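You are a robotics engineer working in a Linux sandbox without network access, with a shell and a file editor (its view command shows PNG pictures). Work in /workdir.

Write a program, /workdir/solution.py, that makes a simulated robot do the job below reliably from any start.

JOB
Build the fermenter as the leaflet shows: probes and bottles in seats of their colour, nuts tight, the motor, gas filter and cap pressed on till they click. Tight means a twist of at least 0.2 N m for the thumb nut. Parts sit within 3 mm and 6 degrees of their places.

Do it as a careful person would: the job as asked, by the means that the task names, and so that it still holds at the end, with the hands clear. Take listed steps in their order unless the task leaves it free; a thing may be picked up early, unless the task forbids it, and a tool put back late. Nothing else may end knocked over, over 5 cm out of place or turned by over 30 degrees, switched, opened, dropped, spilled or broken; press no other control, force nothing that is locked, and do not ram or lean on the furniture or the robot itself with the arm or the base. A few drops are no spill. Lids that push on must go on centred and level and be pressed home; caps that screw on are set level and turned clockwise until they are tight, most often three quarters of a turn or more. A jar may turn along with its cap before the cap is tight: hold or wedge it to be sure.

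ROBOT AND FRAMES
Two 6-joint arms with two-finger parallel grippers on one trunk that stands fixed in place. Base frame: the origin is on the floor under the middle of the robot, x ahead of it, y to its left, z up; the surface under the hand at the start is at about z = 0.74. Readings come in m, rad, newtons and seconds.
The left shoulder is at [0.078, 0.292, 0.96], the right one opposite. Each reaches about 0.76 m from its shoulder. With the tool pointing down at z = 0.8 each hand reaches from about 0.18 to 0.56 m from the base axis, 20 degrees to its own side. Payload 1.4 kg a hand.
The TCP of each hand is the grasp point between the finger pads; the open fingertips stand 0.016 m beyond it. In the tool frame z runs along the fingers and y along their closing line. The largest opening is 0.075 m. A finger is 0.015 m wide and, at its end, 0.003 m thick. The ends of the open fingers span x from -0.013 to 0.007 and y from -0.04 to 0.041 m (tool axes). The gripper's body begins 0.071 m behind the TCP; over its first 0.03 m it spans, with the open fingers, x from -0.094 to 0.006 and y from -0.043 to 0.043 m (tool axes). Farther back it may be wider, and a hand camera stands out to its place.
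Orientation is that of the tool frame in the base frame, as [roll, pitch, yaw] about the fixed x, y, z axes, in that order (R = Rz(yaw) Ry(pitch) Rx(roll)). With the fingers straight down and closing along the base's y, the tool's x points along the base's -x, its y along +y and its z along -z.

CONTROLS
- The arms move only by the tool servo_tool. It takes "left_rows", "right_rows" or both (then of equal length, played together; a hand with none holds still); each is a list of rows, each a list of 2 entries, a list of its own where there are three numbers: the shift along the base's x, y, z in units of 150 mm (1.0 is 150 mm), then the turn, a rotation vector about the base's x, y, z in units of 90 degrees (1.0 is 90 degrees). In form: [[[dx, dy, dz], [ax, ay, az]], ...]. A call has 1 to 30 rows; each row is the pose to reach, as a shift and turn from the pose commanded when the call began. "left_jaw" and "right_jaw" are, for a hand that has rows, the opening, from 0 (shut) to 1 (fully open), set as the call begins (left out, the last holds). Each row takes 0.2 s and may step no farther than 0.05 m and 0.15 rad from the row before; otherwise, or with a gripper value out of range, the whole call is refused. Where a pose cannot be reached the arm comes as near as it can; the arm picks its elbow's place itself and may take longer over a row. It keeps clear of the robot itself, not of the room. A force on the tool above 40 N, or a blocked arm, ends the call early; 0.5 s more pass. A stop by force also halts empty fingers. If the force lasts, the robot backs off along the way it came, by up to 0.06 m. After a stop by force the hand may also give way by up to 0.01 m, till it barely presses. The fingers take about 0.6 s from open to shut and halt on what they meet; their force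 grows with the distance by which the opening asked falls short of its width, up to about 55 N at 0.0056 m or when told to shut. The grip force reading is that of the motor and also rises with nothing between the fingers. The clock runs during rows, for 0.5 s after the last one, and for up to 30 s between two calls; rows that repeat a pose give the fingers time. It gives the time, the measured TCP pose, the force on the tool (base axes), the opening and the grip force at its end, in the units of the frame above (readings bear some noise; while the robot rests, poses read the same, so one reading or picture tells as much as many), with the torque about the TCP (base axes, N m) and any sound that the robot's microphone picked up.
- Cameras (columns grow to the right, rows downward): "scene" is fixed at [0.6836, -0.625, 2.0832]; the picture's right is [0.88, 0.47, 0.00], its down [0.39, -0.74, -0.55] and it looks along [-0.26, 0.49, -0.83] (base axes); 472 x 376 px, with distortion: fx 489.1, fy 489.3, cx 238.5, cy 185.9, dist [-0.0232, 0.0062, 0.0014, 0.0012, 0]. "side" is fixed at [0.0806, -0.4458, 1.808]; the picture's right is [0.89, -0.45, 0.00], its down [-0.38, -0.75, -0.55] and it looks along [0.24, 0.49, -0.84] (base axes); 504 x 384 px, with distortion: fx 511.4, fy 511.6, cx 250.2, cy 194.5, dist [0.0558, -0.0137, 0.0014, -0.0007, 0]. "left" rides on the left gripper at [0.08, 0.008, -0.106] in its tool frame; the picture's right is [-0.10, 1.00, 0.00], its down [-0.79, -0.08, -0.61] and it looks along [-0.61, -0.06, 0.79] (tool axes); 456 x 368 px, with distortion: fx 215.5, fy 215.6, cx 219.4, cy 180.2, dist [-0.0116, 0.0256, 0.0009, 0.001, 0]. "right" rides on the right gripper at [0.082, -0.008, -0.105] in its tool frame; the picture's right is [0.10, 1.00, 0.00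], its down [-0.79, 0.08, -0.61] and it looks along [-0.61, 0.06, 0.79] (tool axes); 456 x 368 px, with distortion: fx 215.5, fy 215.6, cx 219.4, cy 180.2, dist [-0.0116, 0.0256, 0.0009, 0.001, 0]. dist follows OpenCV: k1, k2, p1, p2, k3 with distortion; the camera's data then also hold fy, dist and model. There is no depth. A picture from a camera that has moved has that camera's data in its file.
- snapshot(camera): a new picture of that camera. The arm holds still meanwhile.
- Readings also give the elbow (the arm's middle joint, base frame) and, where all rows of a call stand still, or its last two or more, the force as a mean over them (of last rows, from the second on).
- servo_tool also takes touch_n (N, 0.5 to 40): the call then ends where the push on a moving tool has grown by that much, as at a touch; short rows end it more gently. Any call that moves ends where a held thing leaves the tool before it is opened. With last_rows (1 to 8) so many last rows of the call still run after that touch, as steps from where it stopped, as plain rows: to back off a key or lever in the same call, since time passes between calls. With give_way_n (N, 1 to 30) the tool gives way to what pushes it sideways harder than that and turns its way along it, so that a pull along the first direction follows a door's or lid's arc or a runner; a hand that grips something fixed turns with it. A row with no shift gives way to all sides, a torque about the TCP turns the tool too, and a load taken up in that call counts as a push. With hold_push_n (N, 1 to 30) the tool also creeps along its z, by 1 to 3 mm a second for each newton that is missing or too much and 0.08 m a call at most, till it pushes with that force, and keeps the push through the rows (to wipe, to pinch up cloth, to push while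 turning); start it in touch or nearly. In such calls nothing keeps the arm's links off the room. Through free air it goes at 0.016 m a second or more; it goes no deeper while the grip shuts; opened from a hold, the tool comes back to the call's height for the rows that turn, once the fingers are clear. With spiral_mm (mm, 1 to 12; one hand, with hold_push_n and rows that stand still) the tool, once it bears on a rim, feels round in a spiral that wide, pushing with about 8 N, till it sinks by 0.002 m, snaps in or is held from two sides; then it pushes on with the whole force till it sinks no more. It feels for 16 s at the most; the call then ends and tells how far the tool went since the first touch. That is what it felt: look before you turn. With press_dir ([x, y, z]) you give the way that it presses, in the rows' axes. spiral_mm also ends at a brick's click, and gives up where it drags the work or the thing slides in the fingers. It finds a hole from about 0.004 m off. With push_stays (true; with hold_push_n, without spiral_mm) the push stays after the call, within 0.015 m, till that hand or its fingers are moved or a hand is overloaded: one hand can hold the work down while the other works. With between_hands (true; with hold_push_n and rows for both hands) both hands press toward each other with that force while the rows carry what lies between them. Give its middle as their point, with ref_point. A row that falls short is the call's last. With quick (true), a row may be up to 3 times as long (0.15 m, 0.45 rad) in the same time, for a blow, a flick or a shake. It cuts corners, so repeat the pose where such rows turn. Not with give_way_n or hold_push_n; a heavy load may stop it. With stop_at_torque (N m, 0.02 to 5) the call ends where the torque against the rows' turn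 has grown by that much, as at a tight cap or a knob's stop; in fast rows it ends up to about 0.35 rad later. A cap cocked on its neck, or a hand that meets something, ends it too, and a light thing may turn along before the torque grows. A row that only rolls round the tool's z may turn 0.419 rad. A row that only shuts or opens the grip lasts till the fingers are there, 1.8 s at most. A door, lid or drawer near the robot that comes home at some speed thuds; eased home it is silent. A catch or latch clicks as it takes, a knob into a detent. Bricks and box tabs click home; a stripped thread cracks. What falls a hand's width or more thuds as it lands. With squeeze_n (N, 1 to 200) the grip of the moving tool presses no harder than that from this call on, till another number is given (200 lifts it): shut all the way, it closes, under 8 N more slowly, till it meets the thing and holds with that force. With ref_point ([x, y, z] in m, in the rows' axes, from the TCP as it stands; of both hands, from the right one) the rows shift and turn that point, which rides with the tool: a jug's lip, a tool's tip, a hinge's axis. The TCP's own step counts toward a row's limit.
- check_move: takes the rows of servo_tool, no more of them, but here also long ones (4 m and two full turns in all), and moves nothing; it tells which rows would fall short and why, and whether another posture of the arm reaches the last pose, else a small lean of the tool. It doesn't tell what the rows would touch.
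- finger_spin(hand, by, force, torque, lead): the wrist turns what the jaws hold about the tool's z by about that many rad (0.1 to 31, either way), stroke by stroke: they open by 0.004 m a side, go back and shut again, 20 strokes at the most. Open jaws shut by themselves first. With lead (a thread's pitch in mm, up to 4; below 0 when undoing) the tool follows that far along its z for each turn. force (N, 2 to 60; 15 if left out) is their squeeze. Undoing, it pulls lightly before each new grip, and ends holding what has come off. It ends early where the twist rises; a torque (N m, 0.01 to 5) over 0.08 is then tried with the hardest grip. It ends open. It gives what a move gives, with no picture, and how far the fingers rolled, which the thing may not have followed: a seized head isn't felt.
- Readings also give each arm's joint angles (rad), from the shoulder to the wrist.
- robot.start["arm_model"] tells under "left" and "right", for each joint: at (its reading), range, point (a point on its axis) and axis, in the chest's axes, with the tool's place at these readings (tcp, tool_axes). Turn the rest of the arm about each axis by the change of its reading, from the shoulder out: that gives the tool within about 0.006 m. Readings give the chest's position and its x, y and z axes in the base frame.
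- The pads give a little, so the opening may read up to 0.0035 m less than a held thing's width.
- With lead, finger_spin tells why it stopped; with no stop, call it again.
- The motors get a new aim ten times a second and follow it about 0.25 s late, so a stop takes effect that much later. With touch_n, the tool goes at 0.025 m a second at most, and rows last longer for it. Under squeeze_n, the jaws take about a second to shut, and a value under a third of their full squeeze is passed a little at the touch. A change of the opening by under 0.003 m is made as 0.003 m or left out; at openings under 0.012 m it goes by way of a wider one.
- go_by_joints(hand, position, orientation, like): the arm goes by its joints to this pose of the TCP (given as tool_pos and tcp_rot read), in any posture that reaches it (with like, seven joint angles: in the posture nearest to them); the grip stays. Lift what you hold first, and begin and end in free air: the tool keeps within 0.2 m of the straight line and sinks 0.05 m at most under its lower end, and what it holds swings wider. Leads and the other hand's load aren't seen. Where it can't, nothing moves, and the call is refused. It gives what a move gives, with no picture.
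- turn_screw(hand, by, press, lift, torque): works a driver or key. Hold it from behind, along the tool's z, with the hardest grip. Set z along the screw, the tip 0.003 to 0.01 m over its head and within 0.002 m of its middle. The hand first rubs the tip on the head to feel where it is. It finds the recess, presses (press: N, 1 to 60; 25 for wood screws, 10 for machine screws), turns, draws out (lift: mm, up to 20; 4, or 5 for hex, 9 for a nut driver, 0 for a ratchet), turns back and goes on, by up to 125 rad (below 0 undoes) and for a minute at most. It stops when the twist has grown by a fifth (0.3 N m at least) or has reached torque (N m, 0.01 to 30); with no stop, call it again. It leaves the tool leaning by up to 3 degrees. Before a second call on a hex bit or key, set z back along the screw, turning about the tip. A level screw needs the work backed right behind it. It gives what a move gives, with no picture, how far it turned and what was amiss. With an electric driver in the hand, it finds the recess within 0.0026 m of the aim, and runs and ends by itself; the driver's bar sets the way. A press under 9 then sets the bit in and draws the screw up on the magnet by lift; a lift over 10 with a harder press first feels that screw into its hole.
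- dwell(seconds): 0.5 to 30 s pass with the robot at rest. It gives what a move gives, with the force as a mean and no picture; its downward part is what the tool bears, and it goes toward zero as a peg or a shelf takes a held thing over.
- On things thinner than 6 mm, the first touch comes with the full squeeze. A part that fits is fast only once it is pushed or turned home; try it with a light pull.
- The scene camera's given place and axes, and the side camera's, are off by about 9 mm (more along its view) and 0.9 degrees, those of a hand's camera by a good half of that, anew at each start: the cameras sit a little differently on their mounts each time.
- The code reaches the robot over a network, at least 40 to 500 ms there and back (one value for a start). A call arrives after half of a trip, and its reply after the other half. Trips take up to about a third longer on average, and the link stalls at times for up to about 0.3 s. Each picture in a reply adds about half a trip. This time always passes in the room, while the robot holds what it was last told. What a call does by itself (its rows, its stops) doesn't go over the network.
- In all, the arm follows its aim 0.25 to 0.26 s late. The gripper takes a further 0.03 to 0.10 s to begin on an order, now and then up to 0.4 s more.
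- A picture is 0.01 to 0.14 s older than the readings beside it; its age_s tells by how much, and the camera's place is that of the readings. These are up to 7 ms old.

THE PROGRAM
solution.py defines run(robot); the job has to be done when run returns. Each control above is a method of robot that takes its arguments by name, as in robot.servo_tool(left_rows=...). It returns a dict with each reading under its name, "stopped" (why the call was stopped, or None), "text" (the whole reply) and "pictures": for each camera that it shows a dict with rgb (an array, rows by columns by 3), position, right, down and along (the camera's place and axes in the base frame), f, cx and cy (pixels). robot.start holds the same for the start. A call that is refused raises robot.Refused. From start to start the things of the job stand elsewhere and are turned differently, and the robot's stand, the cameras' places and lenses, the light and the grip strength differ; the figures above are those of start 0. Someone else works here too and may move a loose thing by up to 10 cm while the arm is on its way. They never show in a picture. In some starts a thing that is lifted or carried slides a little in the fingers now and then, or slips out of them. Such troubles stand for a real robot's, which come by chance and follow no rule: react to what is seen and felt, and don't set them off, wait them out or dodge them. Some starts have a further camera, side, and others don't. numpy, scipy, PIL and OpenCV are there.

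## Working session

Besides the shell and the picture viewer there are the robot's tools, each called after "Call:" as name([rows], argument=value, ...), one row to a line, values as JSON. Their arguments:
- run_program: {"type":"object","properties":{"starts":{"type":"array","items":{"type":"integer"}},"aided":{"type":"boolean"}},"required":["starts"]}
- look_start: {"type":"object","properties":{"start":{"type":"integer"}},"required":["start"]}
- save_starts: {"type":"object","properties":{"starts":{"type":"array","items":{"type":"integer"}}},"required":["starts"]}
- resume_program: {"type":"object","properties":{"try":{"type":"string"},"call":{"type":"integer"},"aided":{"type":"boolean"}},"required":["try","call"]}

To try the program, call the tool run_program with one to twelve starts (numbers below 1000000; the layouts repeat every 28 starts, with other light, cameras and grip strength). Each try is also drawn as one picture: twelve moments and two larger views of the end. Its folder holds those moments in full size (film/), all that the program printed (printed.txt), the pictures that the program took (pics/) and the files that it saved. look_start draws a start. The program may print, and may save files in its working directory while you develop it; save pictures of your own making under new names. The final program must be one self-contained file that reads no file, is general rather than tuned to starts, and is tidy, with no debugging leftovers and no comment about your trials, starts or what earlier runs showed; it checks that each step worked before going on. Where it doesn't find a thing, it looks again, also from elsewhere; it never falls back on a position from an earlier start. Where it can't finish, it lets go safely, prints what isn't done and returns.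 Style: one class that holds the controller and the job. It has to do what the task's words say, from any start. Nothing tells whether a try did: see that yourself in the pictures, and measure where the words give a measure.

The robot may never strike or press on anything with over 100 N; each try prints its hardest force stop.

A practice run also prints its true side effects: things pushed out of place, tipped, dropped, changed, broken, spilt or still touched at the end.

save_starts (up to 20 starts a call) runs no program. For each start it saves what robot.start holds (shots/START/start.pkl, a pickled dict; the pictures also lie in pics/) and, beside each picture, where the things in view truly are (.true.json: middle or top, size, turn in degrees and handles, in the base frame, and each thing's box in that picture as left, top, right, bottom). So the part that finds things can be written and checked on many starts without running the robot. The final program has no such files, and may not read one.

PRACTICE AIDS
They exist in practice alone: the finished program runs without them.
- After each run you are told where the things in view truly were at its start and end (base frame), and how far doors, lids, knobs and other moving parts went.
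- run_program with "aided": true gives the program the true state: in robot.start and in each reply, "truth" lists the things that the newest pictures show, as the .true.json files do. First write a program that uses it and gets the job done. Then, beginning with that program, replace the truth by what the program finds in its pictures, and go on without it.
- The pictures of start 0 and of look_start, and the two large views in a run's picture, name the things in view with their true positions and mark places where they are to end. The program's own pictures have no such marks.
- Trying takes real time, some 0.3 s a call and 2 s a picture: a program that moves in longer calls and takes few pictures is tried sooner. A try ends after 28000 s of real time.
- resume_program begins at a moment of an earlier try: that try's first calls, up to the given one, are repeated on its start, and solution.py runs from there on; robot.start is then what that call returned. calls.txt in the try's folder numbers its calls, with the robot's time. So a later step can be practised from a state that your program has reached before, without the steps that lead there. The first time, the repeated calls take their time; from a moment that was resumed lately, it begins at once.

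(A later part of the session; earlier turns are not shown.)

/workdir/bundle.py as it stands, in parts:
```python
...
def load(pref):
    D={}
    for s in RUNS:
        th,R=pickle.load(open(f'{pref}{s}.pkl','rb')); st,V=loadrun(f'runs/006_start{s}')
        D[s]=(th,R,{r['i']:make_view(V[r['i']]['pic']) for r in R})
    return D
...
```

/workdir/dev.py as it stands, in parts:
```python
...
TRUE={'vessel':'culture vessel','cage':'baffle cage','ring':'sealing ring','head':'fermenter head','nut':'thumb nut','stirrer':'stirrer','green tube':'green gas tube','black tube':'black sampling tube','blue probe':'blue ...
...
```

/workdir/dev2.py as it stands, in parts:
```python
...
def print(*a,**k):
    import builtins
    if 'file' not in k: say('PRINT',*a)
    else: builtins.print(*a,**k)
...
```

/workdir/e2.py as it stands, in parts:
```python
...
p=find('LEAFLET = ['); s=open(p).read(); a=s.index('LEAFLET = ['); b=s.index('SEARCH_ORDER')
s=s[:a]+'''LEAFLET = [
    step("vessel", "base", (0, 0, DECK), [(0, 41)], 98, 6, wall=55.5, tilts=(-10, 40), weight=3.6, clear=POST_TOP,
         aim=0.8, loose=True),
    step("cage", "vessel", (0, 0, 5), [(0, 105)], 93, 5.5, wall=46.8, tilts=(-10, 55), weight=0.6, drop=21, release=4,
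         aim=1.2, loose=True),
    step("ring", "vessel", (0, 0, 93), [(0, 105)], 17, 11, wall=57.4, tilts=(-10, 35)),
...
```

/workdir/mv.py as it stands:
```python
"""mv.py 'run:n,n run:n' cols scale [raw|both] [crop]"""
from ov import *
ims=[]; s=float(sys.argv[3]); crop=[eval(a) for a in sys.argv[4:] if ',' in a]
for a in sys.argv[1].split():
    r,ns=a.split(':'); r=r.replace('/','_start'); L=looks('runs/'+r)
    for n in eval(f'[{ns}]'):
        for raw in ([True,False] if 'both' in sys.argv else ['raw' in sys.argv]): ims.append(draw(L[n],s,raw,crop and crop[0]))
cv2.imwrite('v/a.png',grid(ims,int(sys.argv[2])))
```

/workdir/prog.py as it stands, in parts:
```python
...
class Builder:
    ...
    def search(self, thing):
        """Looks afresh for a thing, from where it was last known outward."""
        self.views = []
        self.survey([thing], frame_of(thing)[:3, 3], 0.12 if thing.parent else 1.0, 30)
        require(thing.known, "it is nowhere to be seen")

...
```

View /workdir/v/a.png

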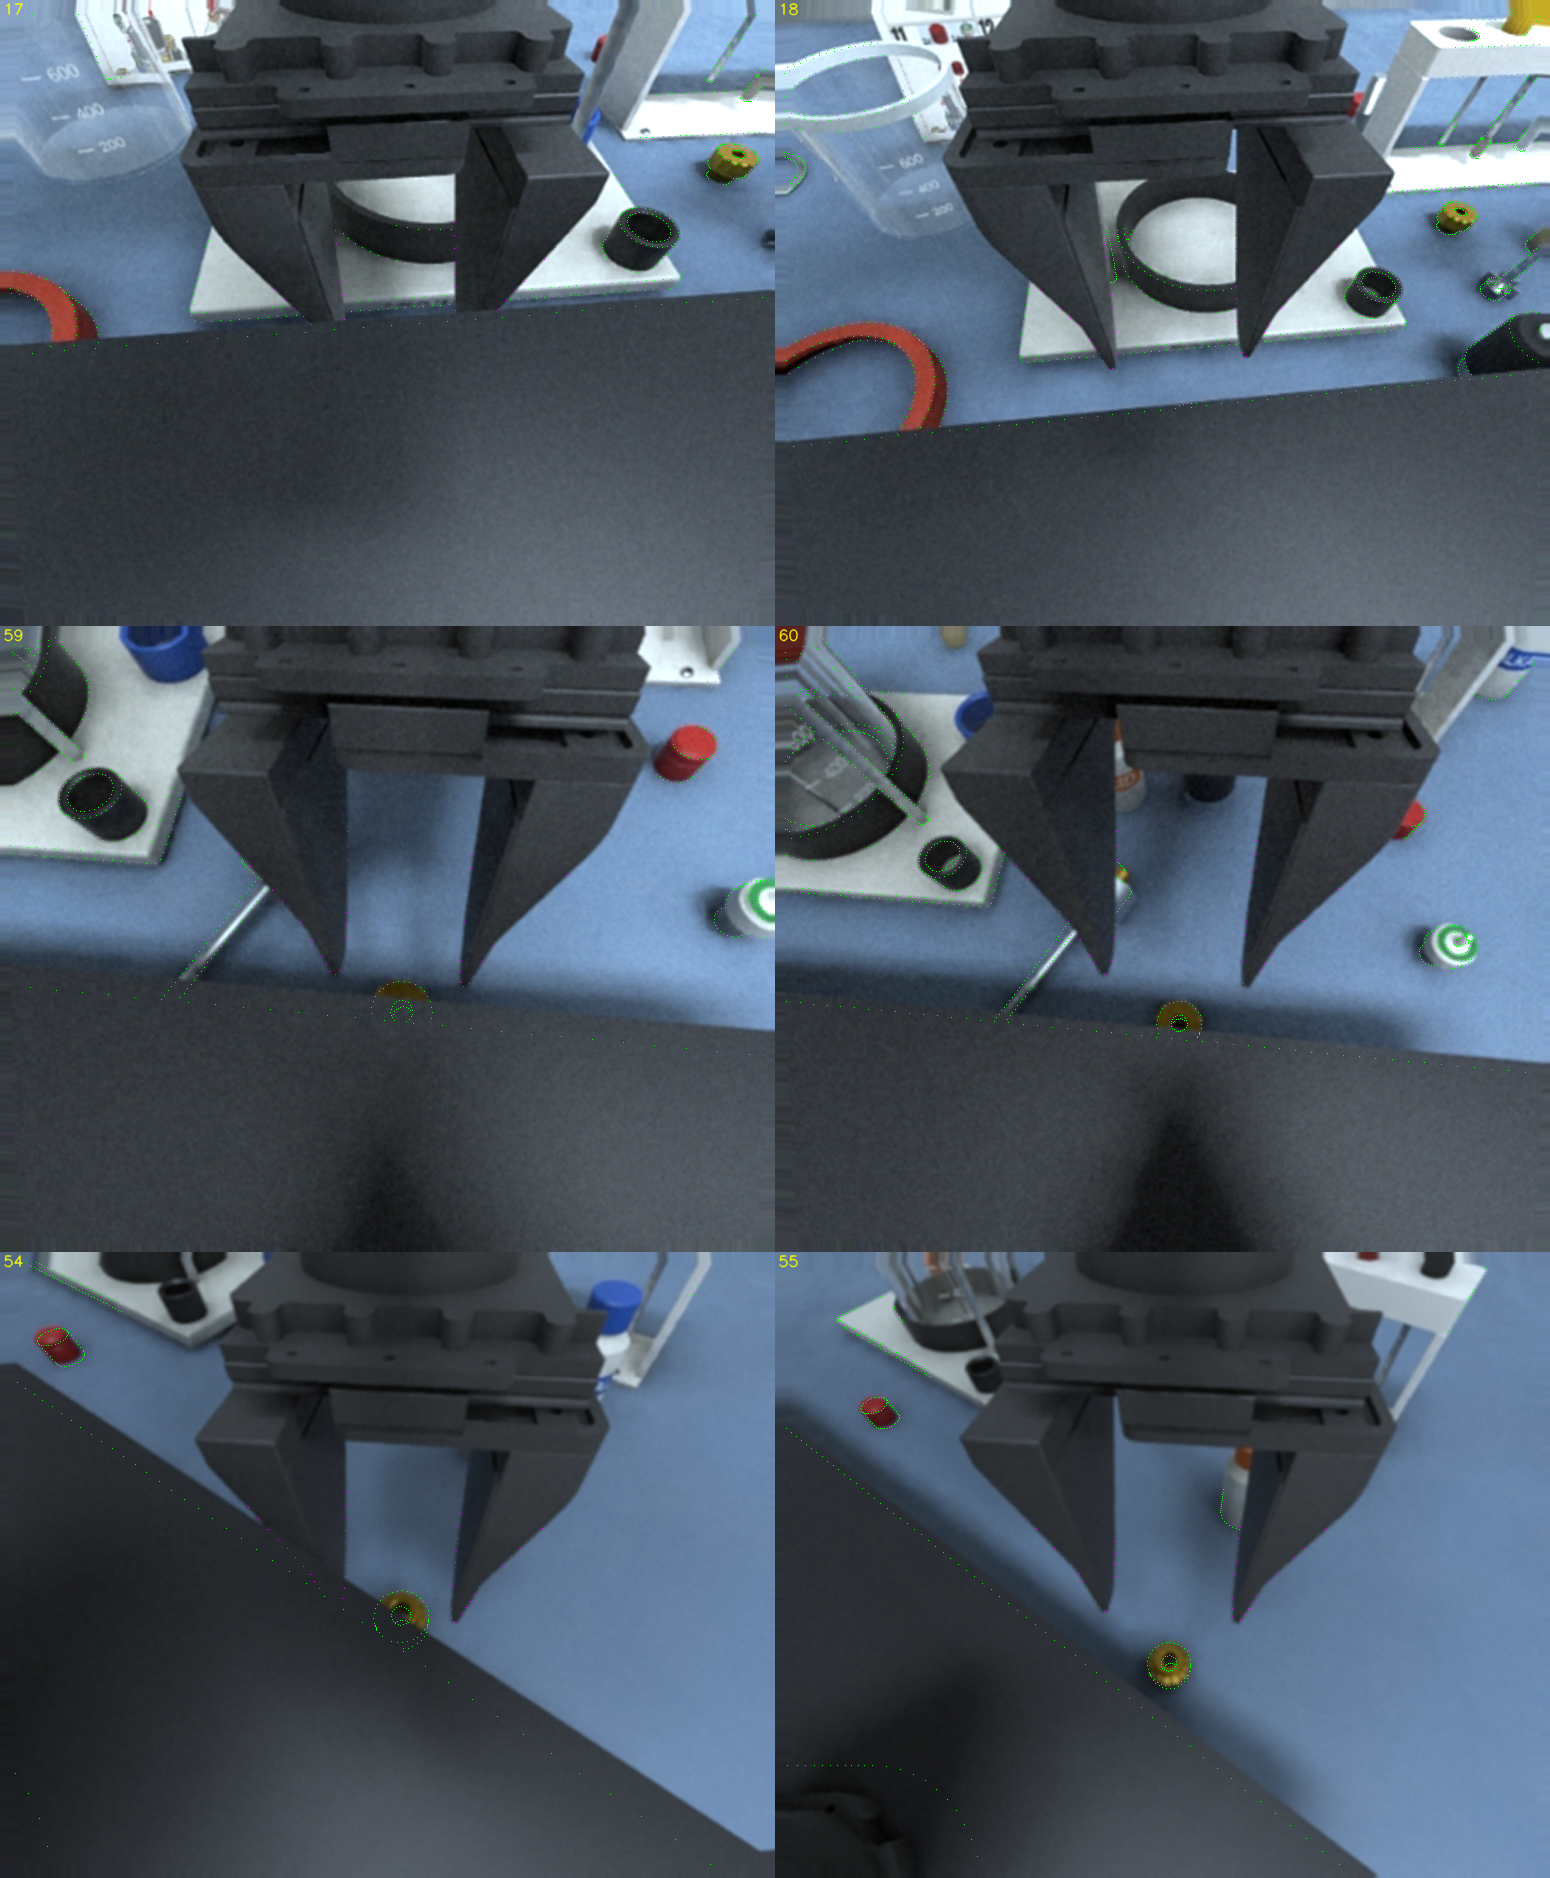

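```bash
cd /workdir && grep -B12 -A16 -m1 "PRINT nut: it can't" runs/019_start16/log.txt | cut -c1-210; for s in 11 13; do grep -B9 -A3 -m1 "PRINT cage: it can't" runs/019_start$s/log.txt | grep "plan\|hold m"| cut -c1-200; done;  for s in 6 13; do grep -B10 -A4 -m1 "PRINT green tube: it can't" runs/019_start$s/log.txt | grep "plan\|hold m\|slide"| cut -c1-200; done
```

```text
[297 p54 605s c46]  LET GO head True in berth [-0.1  0.   0.2] axis [-1.1 -1.3] TRUE [ 13.2  -0.3 139. ] z [124. 154.] tilt 0 yaw -90.0 est [ -0.1   0.  139. ]
[297 p54 605s c46] ==== STEP 4 nut
[297 p54 605s c46] plan nut right cost 5.6 [ 415.  -337.6  759.1] tilt 45 hd -15 0.045 home
[299 p54 612s c46]  cross l [ 220.  560. 1040.] tilt 17 hd 57 err [-0.9  1.7 -0.9]
[300 p54 617s c46]  cross r [ 415.  -337.6  796.1] tilt 45 hd -15 err [-1.6  0.3 -2.8]
[301 p55 617s c47] look r rack:0.59/77/0.8 nut:0.54/43/1.3 green :0.60/40/0.8 black :0.60/15/0.1 blue p:0.62/48/1.7 cap:0.60/23/3.2 acid b:0.67/33/0.8
[302 p55 620s c47]  slide err [0.4 0.  0.4] op 44.9 F [-0.2  0.8  0.4] M [-0.02, 0.01, -0.01]
[302 p55 620s c47]  steer [ 0.4 -0. ] -> [ 0.4 -0. ] 0
[303 p55 623s c47]  jaws (0,) op 26.7 F [-1.   0.3  0.2] M [0.01, 0.03, 0.03] 33.6
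[304 p55 625s c47]  slide err [-1.5  0.5 -1.4] op 26.7 F [ 0.3  0.1 -1. ] M [0.01, -0.03, 0.0]
[305 p56 625s c47] look r rack:0.66/74/0.1 nut:0.56/43/2.6 green :0.61/24/0.7 black :0.78/17/0.5 blue p:0.67/48/0.4 cap:0.60/20/0.2 acid b:0.85/20/0.1
[305 p56 625s c47]  hold moved [ 4.5 -0.4 -7.6][  -2.2 -192.3    2.1] TRUE [ -13.8 -494.3   37. ] z [28. 47.] tilt 0 yaw 127.0 est [ -18.4 -495.    40.8]
[305 p56 625s c47] PRINT nut: it can't be put there as it is held
[306 p57 625s c47] look r rack:0.62/74/0.1 nut:0.54/43/0.1 green :0.64/23/0.1 black :0.66/17/0.0 blue p:0.66/48/0.1 cap:0.61/20/0.1 acid b:0.85/20/0.1
[306 p57 625s c47] RECOVERED True TRUE [ -13.8 -494.3   37. ] z [28. 47.] tilt 0 yaw 127.0 est [ -18.7 -495.    40.8]
[306 p57 625s c47] plan nut right cost 8.6 held None [243.8 -11.5 740. ]
[308 p57 634s c47]  cross r [244.3  -7.1 779.4] tilt 34 hd 78 err [-3.4 -3.9 -0.3]
[309 p58 634s c48] look r base:0.54/218/0.8 cage:0.16/19/0.1 ring:0.46/22/1.5 head:0.33/9/0.6 nut:0.40/42/0.1 nut:0.50/16/0.3
[309 p58 634s c48]  hold moved [-0.1 -0.   0.2][-1.  -1.8  0.7] TRUE [-191.8 -169.3   27. ] z [14. 40.] tilt 12 yaw -141.0 est [-191.9 -173.7   31.4]
[310 p58 638s c48]  slide err [-2.   0.6  4.5] op 26.7 F [-0.4 -1.8  3.3] M [-0.01, 0.02, -0.01]
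[312 p58 641s c48]  press (2,) False in berth [3.1 1.3 5.5] axis [-11.3   2.6] op 26.7 F [-1.2 -0.9  0.9] M [-0.01, 0.03, 0.01]
[312 p58 641s c48] PRINT nut: something is in the way
[313 p59 641s c48] look r base:0.52/176/0.7 cage:0.07/21/0.0 ring:0.30/59/1.2 head:0.49/9/1.0 nut:0.15/42/0.1 nut:0.46/12/0.5
[313 p59 641s c48] RECOVERED True TRUE [-189.8 -163.3   11. ] z [-2. 24.] tilt 11 yaw -139.0 est [-190.7 -168.6   15.2]
[313 p59 641s c48] plan nut right cost 9.8 held None [237.3   0.3 740. ]
[314 p59 646s c49]  cross r [237.1   4.5 779.5] tilt 34 hd 87 err [-2.2 -5.5 -3.8]
[315 p60 646s c49] look r base:0.48/211/0.8 cage:0.17/41/0.5 ring:0.22/25/0.5 head:0.59/25/0.5 nut:0.34/42/0.1 nut:0.52/27/0.0
[315 p60 646s c49]  hold moved [-0. -0.  0.][ 0.  0. -0.] TRUE [-197.8 -159.3   24. ] z [11. 38.] tilt 12 yaw -132.0 est [-198.1 -163.5   28.5]
[316 p60 649s c49]  slide err [-0.5  1.2  4.7] op 26.7 F [-1.8 -1.5  2.8] M [-0.04, 0.0, -0.04]
[65 p19 137s c26] plan cage left cost 0.2 [509.9 487.6 836.2] tilt 15 hd 15 0.0235 home
[74 p21 152s c26]  hold moved [ 0.6 -0.7  0.2][-8.6 -3.  35.2] TRUE [ 91.2 436.6  72. ] z [ 28. 116.] tilt 0 yaw -20.0 est [ 90.6 437.3  71.7]
[75 p22 152s c27] plan cage left cost 7.2 held None [252.1 -37.2 740. ]
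[73 p23 166s c31] plan cage left cost 1.9 [620.7 485.6 835.3] tilt 30 hd 0 0.0235 home
[81 p25 179s c31]  hold moved [0.3 0.3 0.1][  6.   -3.6 -19. ] TRUE [241.3 420.7  75. ] z [ 30. 120.] tilt 1 yaw -140.0 est [242.  422.4  74.7]
[82 p26 179s c32] plan cage left cost 7.0 held None [419.9 325.  740. ]
[498 p80 970s c59] plan green tube right cost 4.8 [ 431.5 -238.2  888.7] tilt 25 hd 75 0.03560000000000001 home
[502 p81 979s c59]  slide err [1.1 0.9 1.3] op 35.8 F [ 0.7 -0.5  0. ] M [-0.04, 0.01, 0.02]
[505 p81 985s c59]  slide err [  4.9  -0.8 -26.6] op 16.8 F [ 0.3 -0.5 -0.9] M [-0.08, 0.16, 0.03]
[506 p82 985s c60]  hold moved [0.4 0.2 0.3][  6.6 -38.5  -3.1] TRUE [ 101.2 -294.4  188. ] z [115. 261.] tilt 1 yaw -91.0 est [ 102.9 -293.1  178.9]
[507 p83 985s c60] plan green tube right cost 10.9 held None [ 432.8 -189.7  753.9]
[534 p87 1033s c58] plan green tube right cost 7.2 [ 477.8 -184.   887.8] tilt 40 hd 15 0.03560000000000001 home
[538 p88 1041s c58]  slide err [0.6 1.8 0. ] op 35.9 F [ 0.3  1.  -0.5] M [0.02, 0.02, 0.01]
[541 p88 1047s c58]  slide err [0.9 0.7 2.3] op 16.6 F [-0.1  0.7 -0.4] M [-0.02, 0.0, 0.03]
[542 p89 1047s c58]  hold moved [0.2 0.  0.2][ -7.  -20.1   5.8] TRUE [ 102.3 -292.4  207. ] z [134. 280.] tilt 1 yaw -90.0 est [ 103.  -292.2  207.6]
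[543 p90 1047s c59] plan green tube right cost 13.2 held None [ 482.6 -138.1  753.9]
```

```bash
cd /workdir && python mv.py "019/16:55,56,58 019/6:81,82,83" 3 3.2 228,190,160,180;  grep -A32 -m1 "STEP 9" runs/019_start6/log.txt | cut -c1-200
```

```text
[498 p80 970s c59] ==== STEP 9 green tube
[498 p80 970s c59] plan green tube right cost 4.8 [ 431.5 -238.2  888.7] tilt 25 hd 75 0.03560000000000001 home
[500 p80 975s c59]  cross r [ 431.5 -238.2  938.8] tilt 25 hd 75 err [-2.6 -1.4 -1.3]
[501 p81 975s c59] look r base:0.65/199/0.2 rack:0.92/77/0.2 cage:0.40/9/2.2 ring:0.83/10/0.1 head:0.57/32/0.1 nut:0.63/14/0.1 stirre:0.15/10/0.1 yellow:0.58/15/0.2 green :0.74/40/0.5 blue p:0.66/65/0
[502 p81 979s c59]  slide err [1.1 0.9 1.3] op 35.8 F [ 0.7 -0.5  0. ] M [-0.04, 0.01, 0.02]
[503 p81 980s c59]  steer [1.1 0.9] -> [-0.5  0.8] 1
[504 p81 982s c59]  jaws (0,) op 16.8 F [-0.5 -0.3  0. ] M [0.01, 0.02, 0.0] 34.6
[505 p81 985s c59]  slide err [  4.9  -0.8 -26.6] op 16.8 F [ 0.3 -0.5 -0.9] M [-0.08, 0.16, 0.03]
[506 p82 985s c60] look r base:0.67/205/0.1 rack:0.91/60/0.3 cage:0.18/16/1.2 ring:0.65/13/0.1 head:0.63/68/0.2 stirre:0.45/25/0.1 yellow:0.62/17/0.1 green :0.63/58/1.4 blue p:0.62/39/0.4 motor:0.88/4
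[506 p82 985s c60]  hold moved [0.4 0.2 0.3][  6.6 -38.5  -3.1] TRUE [ 101.2 -294.4  188. ] z [115. 261.] tilt 1 yaw -91.0 est [ 102.9 -293.1  178.9]
[506 p82 985s c60] PRINT green tube: it can't be put there as it is held
[507 p83 985s c60] look r base:0.10/205/0.2 rack:0.04/60/0.0 cage:0.09/16/0.6 ring:0.00/13/0.0 head:0.05/68/0.1 stirre:0.01/25/0.0 yellow:0.08/17/0.2 green :0.63/59/0.1 blue p:0.01/39/0.1 motor:0.02/4
[507 p83 985s c60] RECOVERED True TRUE [ 101.2 -294.4  203. ] z [130. 277.] tilt 2 yaw -91.0 est [ 102.8 -293.1  178.9]
[507 p83 985s c60] plan green tube right cost 10.9 held None [ 432.8 -189.7  753.9]
[508 p83 990s c60]  cross r [ 429.9 -190.7 1009.5] tilt 23 hd 15 err [-1.3 -2.  -0.8]
[509 p84 990s c61] look r base:0.68/124/0.6 rack:0.89/72/0.2 cage:0.38/10/5.8 ring:0.71/11/0.1 head:0.63/22/0.1 nut:0.66/27/0.2 green :0.64/61/0.2 blue p:0.65/36/0.3 motor:0.89/30/0.2 conden:0.80/25/0
[509 p84 990s c61]  hold moved [ 0.  0. -0.][-0.8  1.6  0.3] TRUE [  98.2 -251.3  206. ] z [133. 279.] tilt 1 yaw -151.0 est [  99.3 -250.6  205.3]
[510 p84 992s c61]  dip in berth [ -3.7  -2.3 109.7] axis [28.3  1.8] gates [106.4] want 7.1 dq [ 0.  24.4 -0.5  0.1  0.9  1.1] op 16.8 F [-1.  -0.9  0.3] M [0.01, 0.03, -0.01]
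[512 p84 994s c61]  steer [-4.6 -2.5] -> [ 0.9 -0.5] 2
[513 p85 994s c61] look r base:0.68/126/0.6 rack:0.88/74/0.1 cage:0.06/12/1.2 ring:0.73/10/0.2 head:0.65/19/0.1 nut:0.66/21/0.2 green :0.62/61/0.2 blue p:0.65/35/0.6 motor:0.89/30/0.2 conden:0.82/20/0
[513 p85 994s c61]  hold moved [ 0.  0. -0.][-0.5  0.5  0.2] TRUE [ 102.3 -249.3  198. ] z [125. 271.] tilt 1 yaw -151.0 est [ 103.5 -248.8  197.7]
[514 p85 996s c61]  steer [ 0.7 -0. ] -> [-0.1  0.1] 1
[515 p85 997s c61]  dip in berth [-1.  -0.1 99.8] axis [42.4  0.5] gates [106.4] want 11.4 dq [ 1.2 31.2 -1.9 -2.3  1.8  0.4] op 16.8 F [-2.  -0.4 -0.5] M [0.0, -0.04, -0.01]
[516 p85 1001s c61]  slide err [ 0.2 -0.9 -0.2] op 16.8 F [-1.2  0.3  2.5] M [-0.03, 0.0, -0.04]
[518 p85 1003s c61]  press (2,) False in berth [-0.1 -0.5 -0.3] axis [ 2.9 -2.6] op 16.8 F [-0.4  0.5  3.6] M [-0.03, -0.01, 0.0]
[519 p85 1005s c61]  jaws (0.023799999999999998,) op 23.8 F [0.4 1.1 0. ] M [-0.01, 0.01, 0.01] 0.1
[520 p85 1007s c61]  slide err [ 2.   0.9 -0. ] op 23.8 F [ 0.3  0.6 -0.4] M [-0.05, -0.04, 0.01]
[521 p86 1007s c61] look r base:0.72/182/0.4 rack:0.82/90/0.3 cage:0.20/5/5.8 head:0.67/5/0.2 green :0.71/48/0.5 blue p:0.75/62/0.1 motor:0.77/13/0.1 conden:0.54/14/0.5
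[521 p86 1007s c61]  LET GO green tube True in berth [ 0.9 -0.3 -0.8] axis [-4.7 -0.9] TRUE [ 100.2 -249.3   87. ] z [ 14. 160.] tilt 0 yaw -152.0 est [ 101.3 -249.    86.1]
[521 p86 1007s c61] plan green tube right cost 3.9 [ 429.3 -191.   887.6] tilt 25 hd 15 0.03560000000000001 home
[523 p86 1010s c61]  cross r [ 429.3 -191.   937.6] tilt 25 hd 15 err [-2.1 -0.7 -3.6]
[524 p87 1010s c62] look r base:0.74/182/0.7 rack:0.74/91/0.4 head:0.74/6/0.2 green :0.66/44/0.3 blue p:0.74/61/0.6 motor:0.35/4/0.0 conden:0.67/18/0.3
[525 p87 1012s c62]  slide err [-0.  -0.8 -1. ] op 35.8 F [-0.2 -0.2 -0.6] M [0.01, -0.02, -0.04]
```

View /workdir/v/a.png

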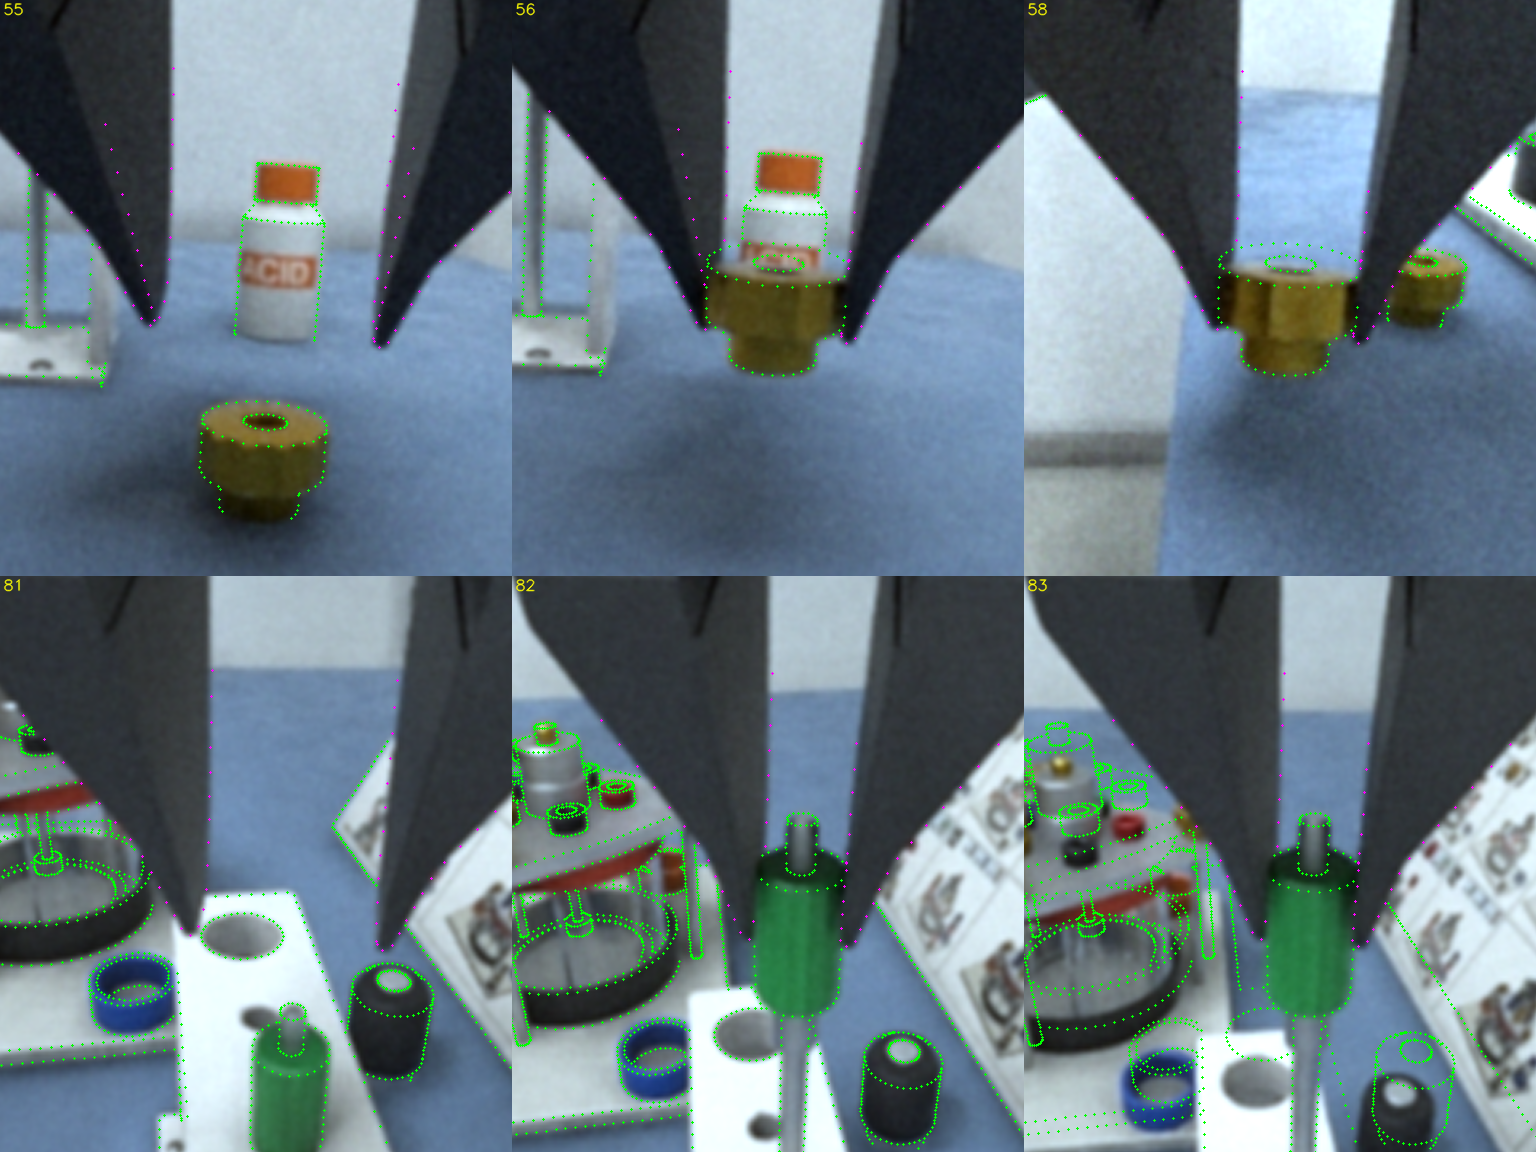

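```bash
cd /workdir && cat > hm.py <<'E'
import re,glob,sys,numpy as np
np.set_printoptions(precision=1,suppress=True)
num=lambda s:np.array(s.split(),float)
N=0;E={}
for d in sorted(glob.glob(f'runs/{sys.argv[1]}_start*')):
    for l in open(d+'/log.txt'):
        m=re.search(r'\] plan (.*?) (left|right) ',l)
        if m: name=m.group(1); tilt=re.search(r'tilt (\d+)',l); tilt=tilt and tilt.group(1)
        m=re.search(r'\[(\d+) p(\d+).* hold moved \[(.*?)\]\[(.*?)\](?: TRUE \[(.*?)\] z .* tilt (\d+) .* est \[(.*?)\])?',l)
        if m:
            N+=1; s,r=num(m[3]),num(m[4]); e=num(m[7])-num(m[5]) if m[5] and name!='head' else np.zeros(3)
            if m[5]: E.setdefault(name,[]).append(e)
            if np.linalg.norm(s)>2 or np.linalg.norm(r)>80 or np.linalg.norm(e)>float(sys.argv[2]): print(d.split('start')[-1],'p'+m[2],name,tilt,s,r.round(),'err',e,'tilt',m[6])
print(N)
E
python hm.py 019 5 | grep -v "^16 p[56]. nut None"; python - <<'E'
import pickle
print([k for k in pickle.load(open('/workdir/shots/0/start.pkl','rb'))])
E
grep -n "snapshot" runs/019_start0/calls.txt | head -2; grep -n "snapshot" /workdir/ex*.py | head -3
```

```text
0 p103 condenser 25 [-7.4 -0.4 -0.1] [-8. 74.  4.] err [-0.3 -0.2  1.4] tilt 6
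0 p120 filter 5 [0.6 0.1 2.2] [ 1. -6.  0.] err [0. 0. 0.] tilt None
11 p29 cage 14 [ 0.8 -1.2 -2.5] [ 5. 14. -8.] err [-1.4 -2.7  2.7] tilt 1
11 p103 condenser 25 [-7.4 -0.1  0.8] [-8. 92.  4.] err [-0.3 -0.2  1. ] tilt 5
11 p104 condenser 25 [-1.7 -0.   2.6] [-15.  32.   8.] err [ 0.3  1.4 -0.4] tilt 3
12 p30 cage 20 [ 2.4 -1.4 -0.9] [-211.   -2.   95.] err [-1.2  1.5 -0.1] tilt 12
12 p103 motor 45 [-2.8  0.  -0. ] [-9.  6.  9.] err [0. 0. 0.] tilt None
13 p30 cage 10 [ 1.2 -0.7  0.3] [-78.  21.  70.] err [-1.   1.   0.3] tilt 6
13 p121 condenser 40 [-2.2 -0.3 -0.1] [-8. -9.  7.] err [-0.8  0.2  0. ] tilt 5
13 p122 condenser 40 [-3.2  0.1  1.4] [ 0. 65. -1.] err [-2.2 -0.6  1.2] tilt 7
16 p34 cage 0 [-0.3  0.   0.7] [130.  10.  15.] err [-1.4  0.7 -0.4] tilt 7
16 p56 nut 45 [ 4.5 -0.4 -7.6] [  -2. -192.    2.] err [-4.6 -0.7  3.8] tilt 0
16 p70 nut None [0. 0. 0.] [-0.  0.  0.] err [-3.5 -4.7  5.4] tilt 11
3 p21 vessel 15 [0.5 0.3 2.5] [-13. -11.   3.] err [0.9 2.1 1.6] tilt 1
3 p103 condenser 30 [-6.4 -0.1  2.3] [-1. 75.  0.] err [-0.3 -0.4  0.7] tilt 5
4 p21 cage 10 [-0.8  0.7  1.7] [111.  14.  28.] err [-1.2  0.6 -1.1] tilt 6
4 p101 condenser 45 [ 4.1 -0.2 -3.7] [  2. -68.  -2.] err [ 1.1 -0.2 -0.6] tilt 3
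6 p82 green tube 25 [0.4 0.2 0.3] [  7. -38.  -3.] err [ 1.7  1.3 -9.1] tilt 1
6 p109 condenser 25 [-8.7 -0.4  2.8] [-0. 84.  0.] err [1.3 0.3 0.1] tilt 5
8 p40 cage 10 [-0.7 -0.5  0.2] [-89.  -3. -22.] err [0.1 0.6 0.6] tilt 4
8 p43 cage 10 [ 0.5  0.7 -2.5] [-31.  11.   8.] err [-2.3  3.2  2.5] tilt 2
9 p66 nut 10 [-4.3  0.2  5.6] [-23.   2.  -4.] err [-1.1 -0.1 -7.8] tilt 179
550
['stopped', 'text', 'time_s', 'left_tool_pos', 'left_tcp_rot', 'left_ft_force', 'left_moment', 'left_opening', 'left_finger_force', 'left_joint angles', 'left_elbow', 'right_tool_pos', 'right_tcp_rot', 'right_ft_force', 'right_moment', 'right_opening', 'right_finger_force', 'right_joint angles', 'right_elbow', 'chest position', 'chest axes', 'pictures', 'arm_model']
5:5 8.8 s snapshot
7:7 13.3 s snapshot
/workdir/ex5.py:19:        sync('left',p,att(hd,t)); log.append(('hand',robot.snapshot(camera='right'),None,None))
/workdir/ex_base.py:25:        o=s.r.snapshot(camera=c); s.rec(tag,o); return o
```

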